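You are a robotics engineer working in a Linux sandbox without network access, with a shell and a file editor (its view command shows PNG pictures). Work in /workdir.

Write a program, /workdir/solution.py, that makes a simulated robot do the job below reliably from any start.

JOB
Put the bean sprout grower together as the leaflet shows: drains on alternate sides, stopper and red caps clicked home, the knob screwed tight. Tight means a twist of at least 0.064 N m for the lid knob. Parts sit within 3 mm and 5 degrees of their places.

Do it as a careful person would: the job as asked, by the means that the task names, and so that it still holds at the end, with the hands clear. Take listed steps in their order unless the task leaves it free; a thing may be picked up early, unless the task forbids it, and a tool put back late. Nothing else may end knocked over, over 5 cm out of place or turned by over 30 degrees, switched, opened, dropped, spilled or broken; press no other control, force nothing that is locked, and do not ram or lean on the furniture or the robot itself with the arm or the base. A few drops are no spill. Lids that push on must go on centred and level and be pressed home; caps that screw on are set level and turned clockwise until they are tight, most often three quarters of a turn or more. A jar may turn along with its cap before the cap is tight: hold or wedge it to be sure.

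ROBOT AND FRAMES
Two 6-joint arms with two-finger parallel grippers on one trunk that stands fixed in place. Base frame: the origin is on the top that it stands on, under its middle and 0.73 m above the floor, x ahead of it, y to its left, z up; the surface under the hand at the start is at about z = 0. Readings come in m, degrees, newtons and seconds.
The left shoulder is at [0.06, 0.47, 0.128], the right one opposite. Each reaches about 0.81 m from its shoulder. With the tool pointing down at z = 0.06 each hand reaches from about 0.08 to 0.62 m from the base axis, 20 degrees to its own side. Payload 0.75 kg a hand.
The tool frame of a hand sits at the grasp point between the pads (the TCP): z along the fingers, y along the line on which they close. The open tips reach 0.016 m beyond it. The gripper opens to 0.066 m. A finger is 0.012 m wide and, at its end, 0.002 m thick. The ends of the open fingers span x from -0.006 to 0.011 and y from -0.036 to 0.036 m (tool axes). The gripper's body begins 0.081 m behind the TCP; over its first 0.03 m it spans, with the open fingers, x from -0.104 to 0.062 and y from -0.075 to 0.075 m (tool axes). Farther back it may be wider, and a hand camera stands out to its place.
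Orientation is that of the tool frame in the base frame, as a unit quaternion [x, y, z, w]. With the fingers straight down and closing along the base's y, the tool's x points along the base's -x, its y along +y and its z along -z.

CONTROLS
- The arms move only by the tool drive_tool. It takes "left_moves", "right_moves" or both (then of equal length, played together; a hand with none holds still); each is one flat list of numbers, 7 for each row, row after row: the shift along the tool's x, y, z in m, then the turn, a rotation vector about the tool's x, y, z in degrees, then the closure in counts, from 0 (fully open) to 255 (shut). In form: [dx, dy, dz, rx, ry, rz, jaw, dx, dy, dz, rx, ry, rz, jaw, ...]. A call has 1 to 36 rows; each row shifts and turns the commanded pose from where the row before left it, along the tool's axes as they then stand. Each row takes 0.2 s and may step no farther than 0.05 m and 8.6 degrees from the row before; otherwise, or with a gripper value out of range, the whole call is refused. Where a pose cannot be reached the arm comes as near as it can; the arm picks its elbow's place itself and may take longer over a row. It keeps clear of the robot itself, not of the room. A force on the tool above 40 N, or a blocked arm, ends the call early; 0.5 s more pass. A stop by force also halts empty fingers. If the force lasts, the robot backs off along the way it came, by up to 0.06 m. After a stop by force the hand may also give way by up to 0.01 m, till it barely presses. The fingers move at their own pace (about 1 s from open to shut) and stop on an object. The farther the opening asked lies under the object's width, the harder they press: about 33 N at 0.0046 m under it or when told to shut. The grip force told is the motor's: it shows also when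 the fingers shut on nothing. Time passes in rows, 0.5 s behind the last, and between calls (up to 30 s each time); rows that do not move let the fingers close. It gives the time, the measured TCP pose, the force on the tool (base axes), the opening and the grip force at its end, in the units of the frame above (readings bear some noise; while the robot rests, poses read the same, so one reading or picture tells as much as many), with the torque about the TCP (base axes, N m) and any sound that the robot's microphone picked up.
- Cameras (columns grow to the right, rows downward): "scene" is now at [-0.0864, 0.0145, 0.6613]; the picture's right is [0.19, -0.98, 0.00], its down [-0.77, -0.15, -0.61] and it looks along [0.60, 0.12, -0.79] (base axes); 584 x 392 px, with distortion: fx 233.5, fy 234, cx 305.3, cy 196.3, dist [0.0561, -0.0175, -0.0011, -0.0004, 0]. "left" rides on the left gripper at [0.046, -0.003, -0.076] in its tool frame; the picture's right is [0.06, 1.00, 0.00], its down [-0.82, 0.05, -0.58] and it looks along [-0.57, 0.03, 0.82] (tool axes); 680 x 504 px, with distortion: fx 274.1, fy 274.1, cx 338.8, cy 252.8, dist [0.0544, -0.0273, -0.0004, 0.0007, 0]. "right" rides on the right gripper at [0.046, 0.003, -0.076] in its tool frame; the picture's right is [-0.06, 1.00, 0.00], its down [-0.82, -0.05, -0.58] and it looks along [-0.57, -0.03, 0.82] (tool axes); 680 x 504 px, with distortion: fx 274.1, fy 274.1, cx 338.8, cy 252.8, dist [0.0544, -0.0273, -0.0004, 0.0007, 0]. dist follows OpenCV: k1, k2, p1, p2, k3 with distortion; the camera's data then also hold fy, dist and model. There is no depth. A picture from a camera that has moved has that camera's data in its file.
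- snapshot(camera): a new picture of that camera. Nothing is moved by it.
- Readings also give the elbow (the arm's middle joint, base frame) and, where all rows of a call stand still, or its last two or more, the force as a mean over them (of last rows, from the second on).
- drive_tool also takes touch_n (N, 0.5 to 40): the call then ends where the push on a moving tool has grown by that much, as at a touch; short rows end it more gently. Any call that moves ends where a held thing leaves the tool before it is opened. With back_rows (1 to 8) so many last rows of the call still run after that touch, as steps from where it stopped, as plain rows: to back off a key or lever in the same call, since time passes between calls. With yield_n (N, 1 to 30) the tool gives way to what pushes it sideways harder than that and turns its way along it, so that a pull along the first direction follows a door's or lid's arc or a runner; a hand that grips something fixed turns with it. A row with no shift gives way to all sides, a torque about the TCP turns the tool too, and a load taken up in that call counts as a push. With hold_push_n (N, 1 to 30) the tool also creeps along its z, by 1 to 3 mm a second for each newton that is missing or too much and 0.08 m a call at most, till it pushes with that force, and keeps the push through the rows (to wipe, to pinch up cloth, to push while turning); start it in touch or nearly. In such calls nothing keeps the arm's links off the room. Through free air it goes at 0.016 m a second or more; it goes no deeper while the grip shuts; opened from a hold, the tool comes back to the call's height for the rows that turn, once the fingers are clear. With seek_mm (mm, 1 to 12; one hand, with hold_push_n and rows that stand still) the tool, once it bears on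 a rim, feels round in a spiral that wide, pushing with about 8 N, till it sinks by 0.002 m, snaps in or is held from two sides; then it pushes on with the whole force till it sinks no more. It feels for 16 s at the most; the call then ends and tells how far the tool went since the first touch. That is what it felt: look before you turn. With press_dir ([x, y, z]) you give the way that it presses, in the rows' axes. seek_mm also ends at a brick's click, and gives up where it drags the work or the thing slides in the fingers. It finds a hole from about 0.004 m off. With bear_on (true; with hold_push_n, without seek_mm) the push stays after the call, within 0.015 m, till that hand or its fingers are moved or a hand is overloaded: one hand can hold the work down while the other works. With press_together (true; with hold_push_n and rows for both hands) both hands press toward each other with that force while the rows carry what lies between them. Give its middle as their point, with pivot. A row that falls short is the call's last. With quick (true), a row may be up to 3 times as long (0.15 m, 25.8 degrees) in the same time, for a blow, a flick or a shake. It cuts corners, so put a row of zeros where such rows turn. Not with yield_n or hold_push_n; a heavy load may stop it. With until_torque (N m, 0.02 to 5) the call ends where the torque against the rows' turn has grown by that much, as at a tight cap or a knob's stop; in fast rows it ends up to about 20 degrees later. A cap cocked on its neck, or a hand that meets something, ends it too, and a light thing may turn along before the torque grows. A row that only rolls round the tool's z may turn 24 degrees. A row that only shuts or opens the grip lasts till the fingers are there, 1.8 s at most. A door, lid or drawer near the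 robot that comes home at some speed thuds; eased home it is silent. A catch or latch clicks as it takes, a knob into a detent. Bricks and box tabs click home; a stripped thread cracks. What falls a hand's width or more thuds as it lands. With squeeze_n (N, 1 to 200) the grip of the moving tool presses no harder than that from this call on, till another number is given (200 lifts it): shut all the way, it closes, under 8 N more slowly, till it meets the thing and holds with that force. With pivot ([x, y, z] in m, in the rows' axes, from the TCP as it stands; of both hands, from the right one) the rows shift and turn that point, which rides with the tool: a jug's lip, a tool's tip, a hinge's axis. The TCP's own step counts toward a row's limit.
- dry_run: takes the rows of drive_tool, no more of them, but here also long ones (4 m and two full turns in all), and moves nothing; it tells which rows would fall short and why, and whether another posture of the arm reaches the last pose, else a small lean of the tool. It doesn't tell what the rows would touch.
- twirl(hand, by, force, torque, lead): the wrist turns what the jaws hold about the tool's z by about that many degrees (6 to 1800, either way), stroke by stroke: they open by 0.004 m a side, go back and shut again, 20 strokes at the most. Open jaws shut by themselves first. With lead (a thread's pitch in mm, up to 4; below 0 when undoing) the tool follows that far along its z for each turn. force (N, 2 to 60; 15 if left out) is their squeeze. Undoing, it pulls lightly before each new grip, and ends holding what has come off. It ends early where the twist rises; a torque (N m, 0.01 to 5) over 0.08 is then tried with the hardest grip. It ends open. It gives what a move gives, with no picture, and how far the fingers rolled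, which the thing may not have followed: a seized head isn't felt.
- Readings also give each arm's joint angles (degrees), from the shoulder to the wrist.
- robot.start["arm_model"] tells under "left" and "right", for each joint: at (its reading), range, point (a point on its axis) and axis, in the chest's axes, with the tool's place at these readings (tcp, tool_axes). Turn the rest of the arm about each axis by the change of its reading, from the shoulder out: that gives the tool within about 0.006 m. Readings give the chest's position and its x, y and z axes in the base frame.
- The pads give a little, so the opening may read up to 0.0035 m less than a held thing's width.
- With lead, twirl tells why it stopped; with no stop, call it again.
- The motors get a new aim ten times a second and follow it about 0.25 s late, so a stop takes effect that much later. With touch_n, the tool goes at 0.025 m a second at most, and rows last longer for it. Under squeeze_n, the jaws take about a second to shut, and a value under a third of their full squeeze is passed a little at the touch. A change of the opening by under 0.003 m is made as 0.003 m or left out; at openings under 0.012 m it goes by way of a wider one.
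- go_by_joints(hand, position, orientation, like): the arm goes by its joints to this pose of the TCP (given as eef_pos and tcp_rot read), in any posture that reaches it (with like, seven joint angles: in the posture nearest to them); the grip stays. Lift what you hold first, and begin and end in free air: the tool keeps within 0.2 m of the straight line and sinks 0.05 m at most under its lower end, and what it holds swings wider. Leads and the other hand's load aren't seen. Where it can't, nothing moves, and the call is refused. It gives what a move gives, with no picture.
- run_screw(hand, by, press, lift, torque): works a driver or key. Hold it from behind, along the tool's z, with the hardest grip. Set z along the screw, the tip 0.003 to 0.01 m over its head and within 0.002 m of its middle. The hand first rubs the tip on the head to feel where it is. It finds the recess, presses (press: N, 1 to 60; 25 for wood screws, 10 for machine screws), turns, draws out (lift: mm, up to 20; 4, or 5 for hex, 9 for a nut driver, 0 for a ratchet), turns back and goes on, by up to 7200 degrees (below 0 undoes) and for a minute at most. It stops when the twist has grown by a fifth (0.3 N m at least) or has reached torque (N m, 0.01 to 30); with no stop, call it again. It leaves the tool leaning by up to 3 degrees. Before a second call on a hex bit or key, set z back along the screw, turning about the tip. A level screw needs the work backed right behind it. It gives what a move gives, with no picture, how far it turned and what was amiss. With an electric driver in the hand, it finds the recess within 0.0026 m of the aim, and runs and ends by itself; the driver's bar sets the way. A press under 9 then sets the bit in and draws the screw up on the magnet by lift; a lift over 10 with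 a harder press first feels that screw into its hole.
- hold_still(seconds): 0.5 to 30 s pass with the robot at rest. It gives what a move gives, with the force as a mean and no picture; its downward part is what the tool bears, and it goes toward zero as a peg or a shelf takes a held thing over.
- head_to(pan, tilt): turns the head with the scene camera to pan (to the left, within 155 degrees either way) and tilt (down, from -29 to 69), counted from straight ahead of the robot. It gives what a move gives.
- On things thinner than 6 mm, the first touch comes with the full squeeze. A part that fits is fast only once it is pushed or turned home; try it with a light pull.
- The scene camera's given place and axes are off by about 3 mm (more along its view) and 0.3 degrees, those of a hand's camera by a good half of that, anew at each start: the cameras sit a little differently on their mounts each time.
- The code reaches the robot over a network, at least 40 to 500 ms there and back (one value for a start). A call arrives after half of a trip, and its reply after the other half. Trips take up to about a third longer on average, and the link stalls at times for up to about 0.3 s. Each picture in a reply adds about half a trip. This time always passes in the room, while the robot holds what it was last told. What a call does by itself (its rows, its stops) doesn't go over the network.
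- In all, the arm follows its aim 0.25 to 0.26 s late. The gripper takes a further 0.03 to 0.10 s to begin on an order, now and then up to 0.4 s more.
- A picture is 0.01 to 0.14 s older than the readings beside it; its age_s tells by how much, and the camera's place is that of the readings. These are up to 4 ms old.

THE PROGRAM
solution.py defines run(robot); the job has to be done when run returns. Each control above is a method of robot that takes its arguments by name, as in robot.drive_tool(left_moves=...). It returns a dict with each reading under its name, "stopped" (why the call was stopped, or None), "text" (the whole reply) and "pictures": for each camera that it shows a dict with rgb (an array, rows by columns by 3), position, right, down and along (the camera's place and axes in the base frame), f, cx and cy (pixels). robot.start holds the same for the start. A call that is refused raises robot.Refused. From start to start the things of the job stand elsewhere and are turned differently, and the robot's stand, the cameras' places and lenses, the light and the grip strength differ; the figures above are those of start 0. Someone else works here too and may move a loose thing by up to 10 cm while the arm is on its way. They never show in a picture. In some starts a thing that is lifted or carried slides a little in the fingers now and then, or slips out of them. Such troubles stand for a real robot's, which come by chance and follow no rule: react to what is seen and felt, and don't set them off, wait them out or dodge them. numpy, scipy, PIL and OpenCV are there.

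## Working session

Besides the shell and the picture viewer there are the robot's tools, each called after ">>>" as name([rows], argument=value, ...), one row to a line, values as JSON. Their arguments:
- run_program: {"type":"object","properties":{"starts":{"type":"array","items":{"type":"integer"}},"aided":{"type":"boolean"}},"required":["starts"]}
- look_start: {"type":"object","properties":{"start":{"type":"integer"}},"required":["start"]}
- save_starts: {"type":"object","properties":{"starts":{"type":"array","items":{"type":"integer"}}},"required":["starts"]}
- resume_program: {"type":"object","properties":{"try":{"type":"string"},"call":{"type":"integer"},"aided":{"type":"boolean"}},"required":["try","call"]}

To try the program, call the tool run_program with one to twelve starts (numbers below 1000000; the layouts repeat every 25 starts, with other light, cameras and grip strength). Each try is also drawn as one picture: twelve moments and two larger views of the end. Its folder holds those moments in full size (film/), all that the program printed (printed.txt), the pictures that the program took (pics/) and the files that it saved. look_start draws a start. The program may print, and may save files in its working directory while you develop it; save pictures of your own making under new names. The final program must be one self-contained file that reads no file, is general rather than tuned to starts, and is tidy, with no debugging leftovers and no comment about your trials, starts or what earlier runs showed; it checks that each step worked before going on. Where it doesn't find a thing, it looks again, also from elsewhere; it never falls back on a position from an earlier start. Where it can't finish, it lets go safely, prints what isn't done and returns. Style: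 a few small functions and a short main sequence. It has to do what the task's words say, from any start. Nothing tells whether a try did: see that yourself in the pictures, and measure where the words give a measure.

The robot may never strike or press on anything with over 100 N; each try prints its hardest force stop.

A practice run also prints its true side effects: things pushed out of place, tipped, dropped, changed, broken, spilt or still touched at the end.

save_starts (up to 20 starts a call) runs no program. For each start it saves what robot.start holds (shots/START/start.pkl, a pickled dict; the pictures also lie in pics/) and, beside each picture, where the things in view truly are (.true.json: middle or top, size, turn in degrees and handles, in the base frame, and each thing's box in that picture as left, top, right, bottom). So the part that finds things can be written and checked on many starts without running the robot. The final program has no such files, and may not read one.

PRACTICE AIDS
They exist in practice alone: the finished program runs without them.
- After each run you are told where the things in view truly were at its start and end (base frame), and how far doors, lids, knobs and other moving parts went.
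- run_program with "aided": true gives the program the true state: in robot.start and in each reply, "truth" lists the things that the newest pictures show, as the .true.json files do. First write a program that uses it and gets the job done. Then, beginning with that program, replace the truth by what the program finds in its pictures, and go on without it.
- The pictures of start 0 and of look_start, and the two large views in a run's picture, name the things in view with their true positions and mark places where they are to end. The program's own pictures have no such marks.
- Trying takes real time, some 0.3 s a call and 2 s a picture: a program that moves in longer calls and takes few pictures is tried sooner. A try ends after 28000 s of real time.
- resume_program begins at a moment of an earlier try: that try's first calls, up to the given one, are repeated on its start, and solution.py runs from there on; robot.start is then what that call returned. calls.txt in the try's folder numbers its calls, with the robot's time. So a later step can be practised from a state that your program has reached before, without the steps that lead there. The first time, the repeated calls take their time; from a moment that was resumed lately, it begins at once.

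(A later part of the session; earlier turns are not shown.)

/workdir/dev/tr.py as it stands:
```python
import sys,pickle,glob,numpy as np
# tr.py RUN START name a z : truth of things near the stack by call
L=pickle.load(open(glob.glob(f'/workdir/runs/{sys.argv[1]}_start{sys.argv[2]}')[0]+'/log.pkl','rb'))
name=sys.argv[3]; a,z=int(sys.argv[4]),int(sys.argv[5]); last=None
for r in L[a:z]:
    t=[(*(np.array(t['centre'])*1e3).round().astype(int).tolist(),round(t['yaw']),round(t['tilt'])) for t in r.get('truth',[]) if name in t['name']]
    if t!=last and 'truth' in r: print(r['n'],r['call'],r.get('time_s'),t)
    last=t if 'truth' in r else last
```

```bash
cd /workdir/runs/031_start318; sed -n 22,40p notes.txt | cut -c1-170; echo ...; sed -n 139,280p notes.txt | grep -v "^  look\|travel.*cost 0.0" | cut -c1-170; cd /workdir/dev; python3 tr.py 031 318 sprouting 150 290 | cut -c1-200
```

```text
spot [200. -18.   0.   0.   0. -90.]
  shift mesh [  70. -165.    0.    0.    0.  -90.] 7.968477515477928
plan 14.353658874251119 right [149.13 -45.27   0.    -0.    -0.   -92.33] grip 180.0 0.0 place 0.0
  travel right 10 cost 0.0 0.0
  find mesh [ 0.87  1.3   1.15  0.19  0.13 -0.04] share 0.91 count 113 score 0.66
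  at grip [ 0.87  0.21  1.24 -0.03  0.07 -0.15]
  closed 4.7
  travel right 5 cost 0.1 0.1
  travel right 9 cost 0.0 0.0
spot [200. -18.   0.   0.   0. -90.]
plan 11.279684847229527 left [306.36  19.55   0.    -0.    -0.   -90.54] grip 0.0 0.0 place 0.0
  travel left 10 cost 0.0 0.0
  find basin [-0.75  0.39  0.48 -0.08 -0.22  0.14] share 0.88 count 144 score 0.63
  at grip [ 0.7  -0.47  0.39 -0.03  0.24  0.25]
  closed 8.7
  drawn [213.71 -11.79   1.13   0.86   0.32 -89.32] [9.4, -12.4, -2.8] <212 -14 28 yaw -90 tilt 0>
  find basin [-0.3   0.74  2.56  0.72  0.54 -0.05] share 0.91 count 118 score 0.65
===== stopper 47
plan 13.371191440701065 left [454.59  83.63   0.     0.     0.   -90.  ] grip -45.000000000000014 0.0 place 0.0
...
===== green tray 151
plan 20.0 left [ 244.48  327.48    0.     -0.     -0.   -102.84] grip 90.0 0.0 place 180.0
  find green tray [-0.58 -2.17  0.22 -0.5  -0.01 -0.02] share 0.98 count 177 score 0.78
  pipe marks {0: 105, 90: 9, 180: 10, 270: 12}
plan 20.0 left [ 242.49  328.53    0.22   -0.36    0.44 -102.86] grip 90.0 0.0 place 180.0
  find green tray [ 0.69  1.17  0.63 -0.04  0.23 -0.15] share 0.98 count 143 score 0.76
  at grip [ 0.07  0.62  0.67  0.05 -0.01  0.08]
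  closed 2.2
  find green tray [ 1.41 -2.43 -0.77  0.18 -0.1  -0.38] share 0.92 count 142 score 0.30
  find green tray [-1.36  1.19 -3.33  0.35 -0.51 -0.09] share 0.37 count 68 score 0.05
  find green tray [  0.77   1.5  -33.77   0.37  -4.72   0.18] share 1.00 count 110 score 0.47
    aim [ 1.57 -2.04 -0.   -1.08 -1.37  0.4 ] gap -28.9
    aim [ 0.96  1.61  0.01  0.07 -0.12 -0.09] gap 4.5
    aim [ 0.07 -0.51 -0.   -0.1   0.07 -0.08] gap 5.9
  find green tray [ 1.11 -0.23  0.59 -0.57 -1.38 -0.21] share 0.87 count 171 score 0.23
    aim [ 1.23 -0.72 -0.   -0.65 -1.37 -0.29] gap 6.5
    aim [-0.24 -0.34 -0.   -0.07  0.18  0.25] gap 5.9
  find green tray [-0.04 -0.03 -0.02 -0.11  0.02 -0.11] share 0.86 count 171 score 0.24
  landing [-0.28 -0.38 -0.   -0.18  0.21  0.15] <213 -17 120 yaw 90 tilt 1>
  find green tray [-1.35 -0.09  1.6   0.12  2.73  0.13] share 0.91 count 126 score 0.36
  sunk [ 0.07  0.17 -1.81  0.51  2.06  0.11] [ 1.44  0.28 -3.39  0.39 -0.68 -0.03] <213 -16 107 yaw 90 tilt 2>
  find green tray [ 1.02 -0.47 -0.5  -0.47 -1.45  0.07] share 0.30 count 51 score 0.01
  find green tray [ 2.1   0.11  0.16 -1.8  -1.56 -1.69] share 0.33 count 51 score 0.04
  TROUBLE the green tray does not sit 176
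  find green tray [0.19 3.84 0.14 0.02 0.03 0.34] share 0.58 count 40 score 0.11
plan 0.4137883714111953 left [212.11 -16.38  84.42  -1.44   1.95  90.05] grip 180.0 0.0 place 180.0
  find green tray [-0.11 -1.55  0.33 -0.81 -0.3   0.86] share 0.32 count 45 score 0.01
  find green tray [-9.63 -0.6  12.55  2.54  0.42  4.37] share 0.27 count 44 score 0.01
  TROUBLE the green tray is not to be seen 216
  find green tray [ 8.79  6.75 -4.95  0.34 -0.46 -0.05] share 0.59 count 60 score 0.07
plan 20.0 left [404.24 182.37   0.     0.     0.   -89.03] grip -90.0 0.0 place 180.0
  find green tray [ 4.23  0.47 -0.15 -0.03  0.18  1.91] share 0.99 count 177 score 0.77
  pipe marks {0: 87, 90: 11, 180: 14, 270: 16}
plan 20.0 left [404.78 178.14  -0.15   0.12   0.17 -87.13] grip -90.0 0.0 place 180.0
  find green tray [ 0.25  1.63  0.31 -0.5   0.19  0.19] share 0.98 count 100 score 0.73
  at grip [-0.05  0.11 -0.35  0.14 -0.06 -0.13]
  closed 2.2
  find green tray [-7.82 -8.4  -0.46  0.81 -0.49 -0.41] share 0.39 count 63 score 0.03
  stack search [111.74  -1.44  -1.5    0.05   0.15  -0.02] 0.9056603773584906 96
  find green tray [ 0.23  0.09 -1.78 -0.07  0.06 -0.04] share 0.90 count 138 score 0.36
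  find green tray [-2.39 -0.05 -1.73 -0.64  2.55 -0.2 ] share 0.97 count 137 score 0.50
    aim [ 5.09  2.73 -0.01 -0.24  0.88 -0.04] gap -0.2
    aim [34.03  8.36 -0.05  1.64 -5.64  0.04] gap -12.8
   # 241 drive_tool stopped in row 4 (left hand): the force on the tool passed its limit at 41 N (the readings are from after the stop); the commanded pose is now the mea
  TROUBLE the left arm has not got there 241
  travel left 36 cost 45.5 0.0
  find green tray [-0.74 -0.33 -0.31 -0.14 -0.39  0.44] share 0.89 count 93 score 0.49
plan 26.22025653335721 left [404.51 182.38   0.     0.     0.   -86.74] grip 180.0 30.000000000000018 place 180.0
  find green tray [ 1.01 -3.16  0.84  0.11  0.09  0.24] share 0.97 count 99 score 0.73
  at grip [-0.21 -0.68  0.3  -0.07 -0.09 -0.14]
  closed 2.2
  find green tray [-0.1   0.97 -1.47 -0.38  0.69 -0.07] share 0.91 count 157 score 0.25
  find green tray [-0.46  0.54 -7.21  0.88 -0.17 -0.24] share 0.82 count 147 score 0.20
    aim [ 3.49  3.11 -0.06  0.22  0.04 -0.55] gap -0.2
    aim [ 2.84  0.03 -0.03 -0.38 -0.24 -0.28] gap 2.0
    aim [-0.08 -1.93  0.01 -0.82  0.48 -0.42] gap 2.5
    aim [-0.56 -1.66  0.02 -0.56  0.47 -0.14] gap 2.7
    aim [-0.48 -1.47  0.02 -0.58  0.51 -0.15] gap 2.2
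  find green tray [ 0.03 -0.26 -1.18 -1.08 -0.36  0.08] share 0.96 count 172 score 0.11
    aim [-1.01 -0.83  0.02 -1.36  0.29  0.19] gap 1.5
    aim [ 2.48  1.06 -0.04  0.02 -0.22 -0.07] gap 2.5
    aim [-0.93 -0.92  0.02 -0.41  0.43 -0.1 ] gap 4.5
    aim [-0.85 -0.78  0.02 -0.21  0.43  0.01] gap 4.5
    aim [-0.44 -0.03  0.01 -0.11  0.25  0.15] gap 3.9
  find green tray [ 0.15 -0.48 -0.16  0.09  0.22  0.07] share 0.88 count 160 score 0.16
  landing [-0.3  -0.51  0.01 -0.02  0.48  0.22] <223 -137 119 yaw 91 tilt 0>
  find green tray [-0.01  0.21 -0.02 -0.08 -0.26  0.06] share 0.86 count 156 score 0.15
  sunk [ 1.17  0.38  1.05  0.55 -0.31  0.14] [ 1.17  0.17  1.06  0.64 -0.05  0.08] <222 -136 110 yaw 91 tilt 1>
  find green tray [ 0.41  0.68 -0.24  0.17  0.11 -0.26] share 0.73 count 119 score 0.14
  sits [ 0.41  0.68 -0.24  0.17  0.11 -0.26] <222 -137 109 yaw 90 tilt 0>
===== mesh 285
150 drive_tool 256.4 [(213, -17, 71, -90, 0), (243, 326, 22, -103, 0), (403, 181, 22, -89, 0)]
159 drive_tool 269.2 [(213, -17, 71, -90, 0), (243, 327, 22, -103, 0), (403, 181, 22, -89, 0)]
160 drive_tool 270.7 [(213, -17, 71, -90, 0), (242, 324, 24, -103, 3), (403, 181, 22, -89, 0)]
161 drive_tool 275.8 [(213, -17, 71, -90, 0), (171, 105, 111, 91, 6), (405, 177, 22, -87, 0)]
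162 drive_tool 278.2 [(213, -17, 71, -89, 0), (171, 105, 111, 91, 6), (405, 177, 22, -87, 0)]
164 drive_tool 280.9 [(222, -138, 72, -90, 1), (214, -14, 86, 90, 5), (405, 177, 22, -87, 0)]
166 drive_tool 283.0 [(222, -138, 71, -90, 0), (211, -15, 119, 90, 1), (405, 177, 22, -87, 0)]
167 drive_tool 284.0 [(222, -138, 71, -90, 0), (213, -16, 120, 90, 1), (405, 177, 22, -87, 0)]
169 drive_tool 285.4 [(222, -138, 71, -90, 0), (213, -17, 120, 90, 1), (405, 177, 22, -87, 0)]
171 drive_tool 287.5 [(222, -138, 71, -90, 0), (213, -16, 107, 90, 2), (405, 177, 22, -87, 0)]
173 drive_tool 289.1 [(222, -138, 71, -90, 0), (214, -3, 26, 90, 4), (405, 177, 22, -87, 0)]
174 drive_tool 290.7 [(222, -138, 71, -90, 0), (214, -3, 22, 90, 0), (405, 177, 22, -87, 0)]
229 drive_tool 382.4 [(222, -138, 71, -90, 0), (214, -3, 22, 90, 0), (405, 176, 22, -87, 0)]
230 drive_tool 383.9 [(222, -138, 71, -90, 0), (214, -3, 22, 90, 0), (403, 178, 44, -87, 1)]
231 drive_tool 390.8 [(222, -138, 71, -90, 0), (214, -3, 22, 90, 0), (177, 98, 139, 90, 0)]
234 drive_tool 399.0 [(222, -138, 71, -90, 0), (214, -3, 22, 90, 0), (176, 99, 139, 90, 0)]
235 drive_tool 400.4 [(222, -138, 71, -90, 0), (214, -3, 22, 90, 0), (178, 15, 141, 91, 0)]
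238 drive_tool 406.6 [(222, -137, 72, -90, 1), (214, -3, 22, 90, 0), (220, -132, 115, 90, 1)]
239 snapshot None [(222, -137, 72, -90, 1), (214, -3, 22, 90, 0), (219, -132, 115, 90, 1)]
240 drive_tool 408.2 [(222, -135, 78, -90, 7), (214, -3, 22, 90, 0), (215, -107, 119, 90, 7)]
241 drive_tool 409.7 [(222, -137, 71, -90, 0), (214, -3, 22, 90, 0), (215, -103, 117, 91, 2)]
242 drive_tool 411.3 [(222, -137, 71, -90, 0), (214, -3, 22, 90, 0), (206, -71, 115, 90, 0)]
244 drive_tool 422.8 [(222, -137, 71, -90, 0), (214, -3, 22, 90, 0), (402, 178, 56, -86, 4)]
245 drive_tool 424.6 [(222, -137, 71, -90, 0), (214, -3, 22, 90, 0), (402, 179, 32, -86, 4)]
246 drive_tool 425.9 [(222, -137, 71, -90, 0), (214, -3, 22, 90, 0), (401, 180, 25, -86, 3)]
247 drive_tool 427.8 [(222, -137, 71, -90, 0), (214, -3, 22, 90, 0), (401, 179, 22, -86, 0)]
262 drive_tool 453.0 [(222, -137, 71, -90, 0), (214, -3, 22, 90, 0), (399, 180, 50, -86, 0)]
263 drive_tool 461.0 [(222, -137, 71, -90, 0), (214, -3, 22, 90, 0), (162, 34, 143, 96, 4)]
264 drive_tool 462.0 [(222, -137, 71, -90, 0), (214, -3, 22, 90, 0), (157, 34, 140, 90, 1)]
267 drive_tool 468.5 [(222, -137, 71, -90, 0), (214, -3, 22, 90, 0), (219, -133, 115, 90, 1)]
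268 snapshot None [(222, -137, 71, -90, 0), (214, -3, 22, 90, 0), (219, -134, 115, 90, 1)]
269 drive_tool 469.9 [(222, -137, 71, -90, 0), (214, -3, 22, 90, 0), (222, -135, 116, 90, 1)]
270 drive_tool 470.9 [(222, -137, 71, -90, 0), (214, -3, 22, 90, 0), (224, -137, 117, 90, 1)]
271 drive_tool 472.0 [(222, -137, 71, -90, 0), (214, -3, 22, 90, 0), (224, -138, 117, 91, 1)]
272 drive_tool 473.0 [(222, -137, 71, -90, 0), (214, -3, 22, 90, 0), (224, -138, 116, 91, 1)]
273 drive_tool 474.0 [(222, -137, 71, -90, 0), (214, -3, 22, 90, 0), (223, -138, 117, 91, 1)]
275 drive_tool 475.4 [(222, -137, 71, -90, 0), (214, -3, 22, 90, 0), (222, -135, 118, 91, 0)]
276 drive_tool 476.4 [(222, -137, 71, -90, 0), (214, -3, 22, 90, 0), (223, -138, 120, 91, 1)]
277 drive_tool 477.5 [(222, -137, 71, -90, 0), (214, -3, 22, 90, 0), (223, -138, 119, 91, 1)]
278 drive_tool 478.5 [(222, -137, 71, -90, 0), (214, -3, 22, 90, 0), (223, -137, 119, 91, 0)]
280 drive_tool 480.4 [(222, -137, 71, -89, 0), (214, -3, 22, 90, 0), (222, -136, 110, 91, 1)]
282 drive_tool 482.6 [(222, -137, 71, -89, 0), (214, -3, 22, 90, 0), (222, -137, 109, 90, 0)]
```

```bash
cd /workdir
cat src/c_vision.py | sed -n 1,298p
```

```text
# ---------------------------------------------------------------- vision


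TABLE_RGB = np.array([0.70, 0.55, 0.36], np.float32)
TINTS = {"white": lambda r, g, b: np.minimum(r, b),
         "cream": lambda r, g, b: np.minimum(r, b),
         "green": lambda r, g, b: 2.5 * np.maximum(g - np.maximum(0.9 * r, b), -0.03),
         "blue": lambda r, g, b: 2 * np.maximum(b - np.maximum(0.8 * r, 0.9 * g), -0.05),
         "red": lambda r, g, b: np.maximum(r - 1.3 * g, -0.03),
         "wood": lambda r, g, b: np.maximum(6 * (r - 1.1 * g - 0.26 * b) / (r + g + b + 0.2), -0.1),
         "black": lambda r, g, b: 2 * np.maximum(b - 0.8 * r - 0.25 * g, -0.19)}
HUES = {"white": lambda r, g, b: (b > 0.62 * r) & (r > 0.95 * g) & (r > 0.33),
        "cream": lambda r, g, b: (b > 0.565 * r) & (b < 0.8 * r) & (r > g) & (r > 0.3),
        "green": lambda r, g, b: (g > 1.1 * r) & (g > 1.15 * b),
        "blue": lambda r, g, b: (b > 1.2 * r) & (b > 1.1 * g) & (b > 0.1),
        "red": lambda r, g, b: (r > 1.75 * g) & (r > 0.2),
        "wood": lambda r, g, b: (r > 1.36 * g) & (r < 1.7 * g) & (r > 0.25),
        "black": lambda r, g, b: (g < 0.27) & (b > (0.35 + 1.5 * g) * r) & (b < 1.35 * r) & (r > 0.9 * g)}


class Picture:
    """A picture whose colours are balanced on the table, and where it was taken from."""

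    def __init__(self, shot, place, gains):
        self.shot, self.place = shot, place
        self.rgb = shot["rgb"].astype(np.float32) / 255 * gains
        self.smooth = cv2.GaussianBlur(self.rgb, (0, 0), 0.7)
        self.size = np.array(self.rgb.shape[1::-1])
        self.tints = {}

    def project(self, P):
        """The pixels of points given in the camera's frame."""
        shot = self.shot
        z = np.maximum(P[..., 2], 1)
        x, y = P[..., 0] / z, P[..., 1] / z
        k1, k2, p1, p2 = shot["dist"][:4]
        r = np.minimum(x * x + y * y, 2.6)
        d = 1 + k1 * r + k2 * r * r
        return np.stack([shot["f"] * (x * d + 2 * p1 * x * y + p2 * (r + 2 * x * x)) + shot["cx"],
                         shot["fy"] * (y * d + p1 * (r + 2 * y * y) + 2 * p2 * x * y) + shot["cy"]], -1)

    def pixels(self, P):
        return self.project(carry(inv(self.place), P))

    def shows(self, uv, margin=4):
        return ((uv > margin) & (uv < self.size - 1 - margin)).all(-1)

    def tint(self, colour, closing=1):
        """An image that is high where a colour is well lit, with holes up to a size closed."""
        if (colour, closing) not in self.tints:
            image = TINTS[colour](*cv2.split(self.smooth))
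            disc = cv2.getStructuringElement(cv2.MORPH_ELLIPSE, (closing, closing))
            self.tints[colour, closing] = cv2.morphologyEx(image, cv2.MORPH_CLOSE, disc)
        return self.tints[colour, closing]

    def has(self, colour, uv):
        """Whether the pixels are of a colour."""
        return HUES[colour](*np.moveaxis(sample(self.smooth, uv), -1, 0))


def sample(image, uv):
    flat = uv.reshape(-1, uv.shape[-2], 2).astype(np.float32)
    values = cv2.remap(image, flat, None, cv2.INTER_LINEAR, borderMode=cv2.BORDER_REPLICATE)
    return values.reshape(uv.shape[:-1] + image.shape[2:])


def camera_place(shot):
    """Where the robot reckons that a picture was taken from."""
    T = pose(*np.multiply(shot["position"], 1000))
    T[:3, :3] = Rotation.from_matrix(np.c_[shot["right"], shot["down"], shot["along"]]).as_matrix()
    return T


def table_gains(shot):
    """The channel gains that give the table its usual colour."""
    picture = Picture(shot, camera_place(shot), 1)
    uv = picture.pixels(np.mgrid[80:500:6, -400:400:6, 0:1].reshape(3, -1).T)
    rgb = sample(picture.rgb, uv[picture.shows(uv)]) + 0.01
    wooden = (rgb[:, 0] > 1.25 * rgb[:, 2]) & (rgb[:, 0] > rgb[:, 1]) & (rgb[:, 0] < 1.7 * rgb[:, 1])
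    return TABLE_RGB / np.median(rgb[wooden], axis=0)


def hidden(points, eye, solids):
    """Which points have one of the (shape, pose) solids between them and the eye."""
    length = norm(eye - points, axis=1)
    way = (eye - points) / length[:, None]
    hit = np.zeros(len(points), bool)
    for shape, T in solids:
        nearest, reach = ((T[:3, 3] - points) * way).sum(1), shape.reach
        near = (norm(np.cross(T[:3, 3] - points, way), axis=1) < reach) & (nearest > -reach) & ~hit
        if near.any():
            steps = np.maximum(nearest[near] - reach, 1.5)[:, None] + np.arange(0, 2 * reach, 2.5)
            steps = np.minimum(steps, length[near, None] - 10)
            path = points[near, None] + way[near, None] * steps[..., None]
            hit[near] = shape.inside(carry(inv(T), path)).any(1)
    return hit


def seen_edges(picture, shape, T, solids):
    """A part's edge points in view, their pixels' normals toward its lit side and the outer ones."""
    eye, view = picture.place[:3, 3], inv(picture.place) @ T
    own_eye = carry(inv(T), eye)
    rows = shape.edges(own_eye)
    points, tangent, inward, rank = rows[:, :3], rows[:, 3:6], rows[:, 6:9], rows[:, 9]
    uv = picture.project(carry(view, points))
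    along = picture.project(carry(view, points + 0.1 * tangent)) - uv
    normal = np.c_[along[:, 1], -along[:, 0]] / (norm(along, axis=1)[:, None] + 1e-9)
    normal *= np.sign(((picture.project(carry(view, points + 0.1 * inward)) - uv) * normal).sum(1))[:, None]
    keep = picture.shows(uv) & (carry(view, points)[:, 2] > 30)
    keep &= (rank == 2) | (shape.rim * scale_at(picture, T) > 3.5 - 1.2 * rank)
    keep[keep] = ~hidden(carry(T, (points - 0.3 * inward)[keep]), eye, [(shape, T)] + solids)
    if shape is STOPPER:
        beside = points - inward
        beyond = beside + 50 * (beside - own_eye) / norm(beside - own_eye, axis=1)[:, None]
        keep &= ~hidden(beyond, own_eye, [(shape, np.eye(4))])
    return points[keep], normal[keep], rank[keep] == 2


def scale_at(picture, T):
    """Pixels per mm at a pose."""
    return picture.shot["f"] / max((inv(picture.place) @ T)[2, 3], 40)


def tint_for(picture, shape, T):
    closing = 2 * int(4.5 * scale_at(picture, T) + 0.5) + 1 if shape is MESH else 1
    return picture.tint(shape.colour, closing)


def shifted(points, steps):
    """The points under each of many poses, given as vectors."""
    turns = Rotation.from_rotvec(steps[:, 3:], degrees=True).as_matrix()
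    return points @ turns.transpose(0, 2, 1) + steps[:, None, :3]


def contrast(image, uv, normal, width):
    """How clearly the image steps up across each point, from -1 to 1."""
    if width > 1.5:
        image = cv2.blur(image, (2 * int(width * 0.7) + 1,) * 2)
    step = sample(image, uv + width * normal) - sample(image, uv - width * normal)
    if image.ndim == 3:
        step = norm(step, axis=-1)
    return step / (abs(step) + 0.1)


def anneal(score, spread, reach):
    """The best of random steps within a spread, drawn ever closer; reach is their size in pixels."""
    random = np.random.default_rng(0)
    best, size = np.zeros((1, 6)), 1.0
    while True:
        steps = best[random.integers(len(best), size=500)] + size * random.normal(size=(500, 6))
        steps = np.r_[best, steps]
        values = score(steps * spread, max(1.5, 0.6 * size * reach)) - 0.002 * (steps ** 2).sum(1)
        best = steps[np.argsort(-values)[:12]]
        size *= 0.6
        if size * reach < 0.6:
            return best[0] * spread


def align(picture, parts, frame, spread, solids):
    """The move, within a spread about a frame, that lays the parts' outlines on the picture's."""
    outlines, reach = [], 0
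    for shape, T in parts:
        points, normal, outer = seen_edges(picture, shape, T, solids)
        if outer.sum() >= 10:
            points = carry(inv(frame) @ T, points)
            outlines.append((tint_for(picture, shape, T), points, normal))
            if shape is not MESH:
                outlines.append((picture.smooth, points, normal))
            lever = np.radians(max(spread[3:])) * norm(points, axis=1).mean()
            reach = max(reach, scale_at(picture, T) * max(*spread[:3], lever))
    if not outlines:
        return np.eye(4)
    view = inv(picture.place) @ frame

    def score(steps, width):
        values = []
        for image, points, normal in outlines:
            use = slice(None, None, 1 + len(points) * len(outlines) // 150)
            uv = picture.project(carry(view, shifted(points[use], steps)))
            values.append(contrast(image, uv, normal[use], width))
        return np.hstack(values).mean(1)

    return frame @ pose(*anneal(score, spread, reach)) @ inv(frame)


def slopes_across(image, uv, normal, reach):
    """The image's slope along each normal, every half pixel within a reach."""
    line = uv[:, None] + np.arange(-reach - 1, reach + 1.01, 0.5)[:, None] * normal[:, None]
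    along = np.c_[-normal[:, 1], normal[:, 0]][:, None]
    values = sum(sample(image, line + k * along) for k in (-1, 0, 1)) / 3
    return values[:, 2:] - values[:, :-2]


def find_steps(picture, shape, T, edges, reach, sharp=False):
    """How far along its normal each edge point finds its step in the picture, and how strong that is."""
    points, normal, outer = edges
    uv = picture.pixels(carry(T, points))
    if sharp and shape is not MESH:
        slope = norm(slopes_across(picture.smooth, uv, normal, reach), axis=2)
    else:
        slope = slopes_across(tint_for(picture, shape, T), uv, normal, reach)
    d = np.arange(-reach, reach + 0.01, 0.5)
    a, b, c = slope[:, :-2], slope[:, 1:-1], slope[:, 2:]
    peaks = b * (b >= a) * (b > c) * np.exp(-0.5 * (d / reach) ** 2)
    i, k = np.arange(len(uv)), peaks.argmax(1)
    bend = np.minimum(a - 2 * b + c, -1e-6)
    return d[k] + 0.25 * np.clip((a - c) / bend, -2, 2)[i, k], peaks[i, k]


class Fit:
    """A part's pose as a picture shows it.

    share is the part of its edges in view that agree, count their number, and score how well
    edges and colour together bear it out."""

    def __init__(self, T, cov, share=0.0, count=0, score=0.0):
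        self.T, self.cov, self.share, self.count, self.score = T, cov, share, count, score


def refine(picture, shape, T, prior, spread, solids):
    """Fits a part's edges to a fraction of a pixel, starting at T and keeping near the prior."""
    pull = np.diag(np.r_[spread, 0.2] ** -2.0)
    for k, reach in enumerate((max(3, 1.5 * scale_at(picture, T)), 2, 2, 1.5, 1.5)):
        if k in (0, 2):
            edges = points, normal, outer = seen_edges(picture, shape, T, solids)
        if outer.sum() < 10:
            return Fit(prior, np.diag(spread ** 2))
        offset, strength = find_steps(picture, shape, T, edges, reach, sharp=k > 1)
        uv = picture.project(carry(inv(picture.place) @ T, shifted(points, 0.01 * np.eye(7, 6, -1))))
        slopes = np.c_[((uv[1:] - uv[0]) * normal).sum(2).T * 100, np.ones(len(points))]
        trust = np.clip(strength / 0.04, 0, 1) ** 2 / 0.6 ** 2
        away, step = np.r_[vector(inv(prior) @ T), 0], np.zeros(7)
        for _ in range(5):
            weighted = slopes.T * trust / (1 + ((offset - slopes @ step) / (0.4 * reach)) ** 2) ** 2
            step = np.linalg.solve(weighted @ slopes + pull, weighted @ offset - pull @ away)
        T = T @ pose(*step[:6])
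    crisp = (abs(offset) < 0.8) & (strength > 0.04)
    offset, strength = find_steps(picture, shape, T, edges, 1.5)
    agree = (abs(offset) < 1.2) & (strength > 0.012) | crisp & (shape is not MESH)
    uv, normal = picture.pixels(carry(T, points[outer])), normal[outer]
    score = (agree.mean() * contrast(tint_for(picture, shape, T), uv, normal, 1.5).mean()
             * picture.has(shape.colour, uv + normal * max(2, 2 * scale_at(picture, T))).mean())
    return Fit(T, inv(weighted @ slopes + pull)[:6, :6], agree.mean(), agree.sum(), score)


def locate(picture, shape, prior, spread, solids=()):
    """Finds a part near a prior pose; spread is the doubt about it along and about its axes."""
    spread, solids = np.array(spread, float), list(solids)
    T = align(picture, [(shape, prior)], prior, spread, solids) @ prior
    return refine(picture, shape, T, prior, spread, solids)


def blobs(picture, shape, count=6):
    """The likeliest places on the table for a part of this size and colour."""
    step, half = (2 if shape.round else 4), shape.half
    grid = np.moveaxis(np.mgrid[-20:600:step, -600:600:step, 0:1][..., 0], 0, -1) + [0, 0, shape.waist]
    uv = picture.pixels(grid)
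    top_view = (picture.has(shape.colour, uv) & picture.shows(uv)).astype(np.float32)
    x, y = np.mgrid[-28:29, -28:29] * step
    yaws, scores = np.radians(np.arange(0, 90, 90 if shape.round else 10)), []
    for c, s in zip(np.cos(yaws), np.sin(yaws)):
        out = (np.hypot(x, y) if shape.round else np.maximum(abs(c * x + s * y), abs(c * y - s * x))) - half
        inner, outer = (out > -25) & (out < 0), (out > 6) & (out < 18)
        scores.append(cv2.filter2D(top_view, -1, inner / inner.sum() - outer / outer.sum()))
    best = np.max(scores, axis=0)
    for _ in range(count):
        i, j = np.unravel_index(best.argmax(), best.shape)
        if best[i, j] > 0.2:
            yield pose(*grid[i, j, :2], rz=np.degrees(yaws[np.argmax([score[i, j] for score in scores])]))
        best[norm(grid - grid[i, j], axis=2) < 1.3 * half + 4] = 0


def search(picture, shape, solids):
    """All parts of a kind that the picture shows standing on the table, the clearest first."""
    spread = (4, 4, 0.7, 0.3, 0.3, 0.1) if shape.round else (8, 8, 2, 0.3, 0.3, 6)
    turns = (0, 90, 180, 270) if shape is MESH else (0,)
    fits = [max((locate(picture, shape, T @ pose(rz=turn), spread, solids) for turn in turns),
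                key=lambda fit: fit.score) for T in blobs(picture, shape)]
    clear = [fit for fit in fits if fit.score > 0.22 and fit.count > (30 if shape.round else 60)]
    return sorted(clear, key=lambda fit: -fit.score)


def pipe_turn(picture, shape, T, solids):
    """The quarter turn that brings a tray's x axis onto its drain pipe, if one spot stands out."""
    grey = np.log(picture.smooth.sum(2) + 0.15)
    detail = abs(grey - cv2.GaussianBlur(grey, (0, 0), max(1.5, 2 * scale_at(picture, T))))
    marks = {}
    for turn in (0, 90, 180, 270):
        pipe = T @ pose(rz=turn) @ pose(PIPE_X)
        top = carry(pipe, np.mgrid[-4:5, -4:5, 21:25:3].reshape(3, -1).T)
        room = carry(pipe, np.mgrid[-7:8:7, -7:8:7, 21:22].reshape(3, -1).T)
        if not hidden(room, picture.place[:3, 3], [(shape, T)] + solids).any():
            marks[turn] = sample(detail, picture.pixels(top)).mean()
    note("  pipe marks", {k: int(v * 1000) for k, v in marks.items()})
    ranked = sorted(marks, key=marks.get, reverse=True)
    if len(ranked) > 2 and marks[ranked[0]] > max(0.035, 1.6 * marks[ranked[1]]):
        return ranked[0]
    return None
```

```bash
cd /workdir; cat src/d_kinematics.py; sed -n 95,158p src/b_shapes.py
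```

```text
# ---------------------------------------------------------------- kinematics and calibration

SHOULDERS = {"left": np.array([60, 470, 128.0]), "right": np.array([60, -470, 128.0])}
UPPER_ARM, FOREARM, HAND = np.array([60, 0, 300.0]), 300.0, 200.0
TOOL_AXES = np.array([[0, 0, 1.0], [0, 1, 0], [-1, 0, 0]])


def spin(axis, angle):
    c, s = np.cos(np.radians(angle)), np.sin(np.radians(angle))
    i, j = (axis + 1) % 3, (axis + 2) % 3
    R = np.eye(3)
    R[i, i], R[i, j], R[j, i], R[j, j] = c, -s, s, c
    return R


def forward(side, joints):
    """The tool's pose at these joint angles."""
    R = spin(2, joints[0]) @ spin(1, joints[1])
    elbow = SHOULDERS[side] + R @ UPPER_ARM
    R = R @ spin(1, joints[2] - 90)
    wrist = elbow + FOREARM * R[:, 0]
    R = R @ spin(0, joints[3]) @ spin(1, joints[4]) @ spin(0, joints[5])
    T = np.eye(4)
    T[:3, :3], T[:3, 3] = R @ TOOL_AXES, wrist + HAND * R[:, 0]
    return T


def backward(side, T):
    """The joint angles, with the elbow up, that bring the tool to a pose or as near as can be."""
    w = T[:3, 3] - HAND * T[:3, 2] - SHOULDERS[side]
    upper, span, crook = norm(UPPER_ARM), norm(w), np.arctan2(UPPER_ARM[0], UPPER_ARM[2])
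    lift = np.arccos(np.clip((upper ** 2 + span ** 2 - FOREARM ** 2) / (2 * upper * span), -1, 1))
    bend = np.arccos(np.clip((upper ** 2 + FOREARM ** 2 - span ** 2) / (2 * upper * FOREARM), -1, 1))
    waist, shoulder, elbow = np.degrees([np.arctan2(w[1], w[0]),
                                         np.arctan2(norm(w[:2]), w[2]) - lift - crook,
                                         np.pi - bend + crook])
    M = (spin(2, waist) @ spin(1, shoulder + elbow - 90)).T @ T[:3, :3] @ TOOL_AXES.T
    wrist = np.arctan2(M[1, 0], -M[2, 0]), np.arccos(np.clip(M[0, 0], -1, 1)), np.arctan2(M[0, 1], M[0, 2])
    return np.r_[waist, shoulder, elbow, np.degrees(wrist)]


def tool_reading(reply, side):
    T = pose(*np.multiply(reply[side + "_eef_pos"], 1000))
    T[:3, :3] = Rotation.from_quat(reply[side + "_tcp_rot"]).as_matrix()
    return T


class Camera:
    """The scene camera, which truly sits a little off its given place."""
    doubt = np.array([4, 4, 6, 0.4, 0.4, 0.4])

    def __init__(self, robot, name):
        self.robot, self.name = robot, name
        self.gains = table_gains(robot.start["pictures"][name])
        self.errors = np.zeros(len(self.doubt))

    def true_place(self, given, errors):
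        return given @ pose(*errors)

    def picture(self, shot=None):
        shot = shot or self.robot.snapshot(camera=self.name)["pictures"][self.name]
        return Picture(shot, self.true_place(camera_place(shot), self.errors), self.gains)


class HandCamera(Camera):
    """A hand's camera. Its errors are the arm's: of the joints, of the base and of the tool."""
    doubt = np.array([3, 3, 3, 3, 3, 3, 6, 6, 6, 2, 2, 2, 0.2, 0.2, 0.2])

    def __init__(self, robot, name):
        super().__init__(robot, name)
        self.mount = inv(tool_reading(robot.start, name)) @ camera_place(robot.start["pictures"][name])

    def true_place(self, given, errors):
        joints = backward(self.name, given @ inv(self.mount)) + errors[:6]
        return pose(*errors[6:9]) @ forward(self.name, joints) @ pose(*errors[9:]) @ self.mount

    def true_tool(self, joints):
        """Where the fingers truly are when the joints read so."""
        return pose(*self.errors[6:9]) @ forward(self.name, joints + self.errors[:6])

    def joints_for(self, T):
        return backward(self.name, pose(*-self.errors[6:9]) @ T) - self.errors[:6]


class Part:
    """A part, its pose as last seen and the height of what it stands on."""

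    def __init__(self, shape, T):
        self.shape, self.T, self.z = shape, T if shape is MESH else facing(T), 0.0
        self.home, self.drain_known, self.in_the_way, self.tried = self.T, False, False, []

    def gap(self, balls):
        """The gap between the part and the nearest of some balls, if that is near."""
        if (norm(balls[:, :3] - self.T[:3, 3], axis=1) - balls[:, 3]).min() > 2 * self.shape.half + 30:
            return np.inf
        return (self.shape.distance(carry(inv(self.T), balls[:, :3])) - balls[:, 3]).min()


class Sighting:
    """A part on the table as one picture shows it, for the calibration."""

    def __init__(self, camera, picture, part, fit):
        self.camera, self.part, self.given = camera, part, camera_place(picture.shot)
        self.view = inv(picture.place) @ fit.T
        floor = np.diag([0.6, 0.6, 0.8, 0.5, 0.5, 0.25]) ** 2 * max(1, norm(self.view[:3, 3]) / 220) ** 2
        self.weight = inv(np.linalg.cholesky(4 * fit.cov + floor))


def calibrate(sightings):
    """Adjusts the cameras' errors and the parts' places on the table till the sightings agree."""
    cameras = list(dict.fromkeys(s.camera for s in sightings))
    parts = list(dict.fromkeys(s.part for s in sightings))
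    starts = [c.errors for c in cameras] + [np.r_[p.T[:2, 3], yaw_of(p.T)] for p in parts]
    cuts = np.cumsum([len(values) for values in starts])[:-1]

    def misses(x):
        values = dict(zip(cameras + parts, np.split(x, cuts)))
        back = {p: inv(pose(*values[p][:2], rz=values[p][2])) for p in parts}
        places, out = {}, [values[c] / c.doubt for c in cameras]
        for s in sightings:
            key = s.given.tobytes()
            if key not in places:
                places[key] = s.camera.true_place(s.given, values[s.camera])
            miss = s.weight @ vector(back[s.part] @ places[key] @ s.view)
            out.append(miss / (1 + miss @ miss / 16) ** 0.25)
        return np.concatenate(out)

    found = np.split(least_squares(misses, np.concatenate(starts), max_nfev=8, ftol=1e-3).x, cuts)
    for camera, errors in zip(cameras, found):
        camera.errors = errors
    for part, (x, y, yaw) in zip(parts, found[len(cameras):]):
        part.T = pose(x, y, rz=yaw)


def sight_parts(camera, picture, parts, spread, solids):
    """Sightings of the square parts, in a picture whose place is in doubt by a spread."""
    square = [p for p in parts if not p.shape.round]
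    move = align(picture, [(p.shape, p.T) for p in square], picture.place, np.array(spread), solids)
    picture.place = inv(move) @ picture.place
    solids = [(shape, inv(move) @ T) for shape, T in solids]
    for part in square:
        others = solids + [(p.shape, p.T) for p in square if p is not part]
        fit = locate(picture, part.shape, part.T, (4, 4, 4, 2, 2, 2), others)
        down = picture.place[2, 3] / norm((picture.place - part.T)[:3, 3])
        if fit.share > 0.7 and fit.count > 50 and down > 0.45:
            yield Sighting(camera, picture, part, fit)


    def inside(self, P):
        return np.any([sweep.inside(P) for sweep in self.sweeps + self.handle], axis=0)

    def distance(self, P):
        return np.min([sweep.distance(P) for sweep in self.sweeps + self.handle], axis=0)

    def edges(self, eye):
        """Rows of point, tangent, way to the lit side and rank: 0 crease, 1 inner and 2 outer contour."""
        points, a, b, tangent, outer = self.ring
        view = (eye - points) / norm(eye - points, axis=1)[:, None]
        fa, fb = (a * view).sum(1), (b * view).sum(1)
        contour = fa * fb < 0
        crease = (np.minimum(fa, fb) > 0.15) & (a[:, 2] > 0.99) & (abs(b[:, 2]) < 0.01)
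        inward = np.where(contour[:, None], -(a + b), -b)
        rows = np.c_[points, tangent, inward, (1 + outer) * contour][contour | crease]
        flanks = [row for sweep in self.sweeps for row in sweep.flanks(eye)]
        return np.vstack([rows] + flanks)


def block(z0, z1, bevel=0.0):
    """The profile of a plain block, with a bevel round its top."""
    top = [(0, z1 - bevel), (-bevel, z1)] if bevel else [(0, z1)]
    return [(-1, z0), (0, z0)] + top + [(-bevel - 1, z1)]


def tray_shape(name, colour):
    shell = Sweep(62, 12, [(-4, 0), (-4, 7), (0, 7), (0, 44), (-3, 44), (-3, 8), (-4, 8)])
    return Shape(name, colour, 62, 44, [shell], rim=3)


PIPE_X, FLOOR, NESTING = 36.0, 8.0, 6.0
BASIN = Shape("basin", "cream", 68, 55, [
    Sweep(68, 18, [(-1, 0), (0, 0), (0, 55), (-8.7, 55), (-8.7, 12.6), (-10, 12.6)])],
    hole=[Sweep(9, 9, [(1, 12.6), (0, 12.6), (0, 3)])])
GREEN = tray_shape("green tray", "green")
BLUE = tray_shape("blue tray", "blue")
TRAYS = GREEN, BLUE
MESH = Shape("mesh", "white", 56, 24, [
    Sweep((39, 56), 0, block(0, 5.3), (-17, 0)),
    Sweep((17, 21.5), 0, block(0, 5.3), (39, 34.5)),
    Sweep((17, 21.5), 0, block(0, 5.3), (39, -34.5))], handle=[Sweep((18, 3.5), 0, block(5, 25))])
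LID = Shape("lid", "green", 62, 36, [
    Sweep(62, 12, [(-4, 0), (-4, 6), (0, 6), (0, 10), (-2, 12), (-3, 12)])],
    handle=[Sweep(13, 13, block(12, 25)), Sweep(5, 5, block(24, 37))])
CAP = Shape("cap", "red", 9, 24, [Sweep(9, 9, block(0, 24, 2.5))])
KNOB = Shape("knob", "wood", 15, 25, [Sweep(15, 15, block(0, 25, 3))])
STOPPER = Shape("stopper", "black", 14, 34, [
    Sweep(7, 7, block(0, 8.5)), Sweep(14, 14, block(8.5, 12)), Sweep(6.5, 6.5, block(12, 34, 1.5))], rim=0)


class Fingers:
    """The room that a hand's fingers and body take, in its tool frame, with a margin."""
    reach = 175

    def __init__(self, width):
        self.width = width

    def inside(self, P):
        depth, y = 17 - P[..., 2], abs(P[..., 1]) - self.width / 2
        body = (depth > 98) & (abs(P[..., 0] + 20) < 83) & (abs(P[..., 1]) < 75)
        return body | ((depth > 0) & (depth < 100) & (abs(P[..., 0]) < np.minimum(7 + 0.3 * depth, 26))
                       & (y > 0.08 * depth) & (y < 3.5 + 0.45 * depth))
```

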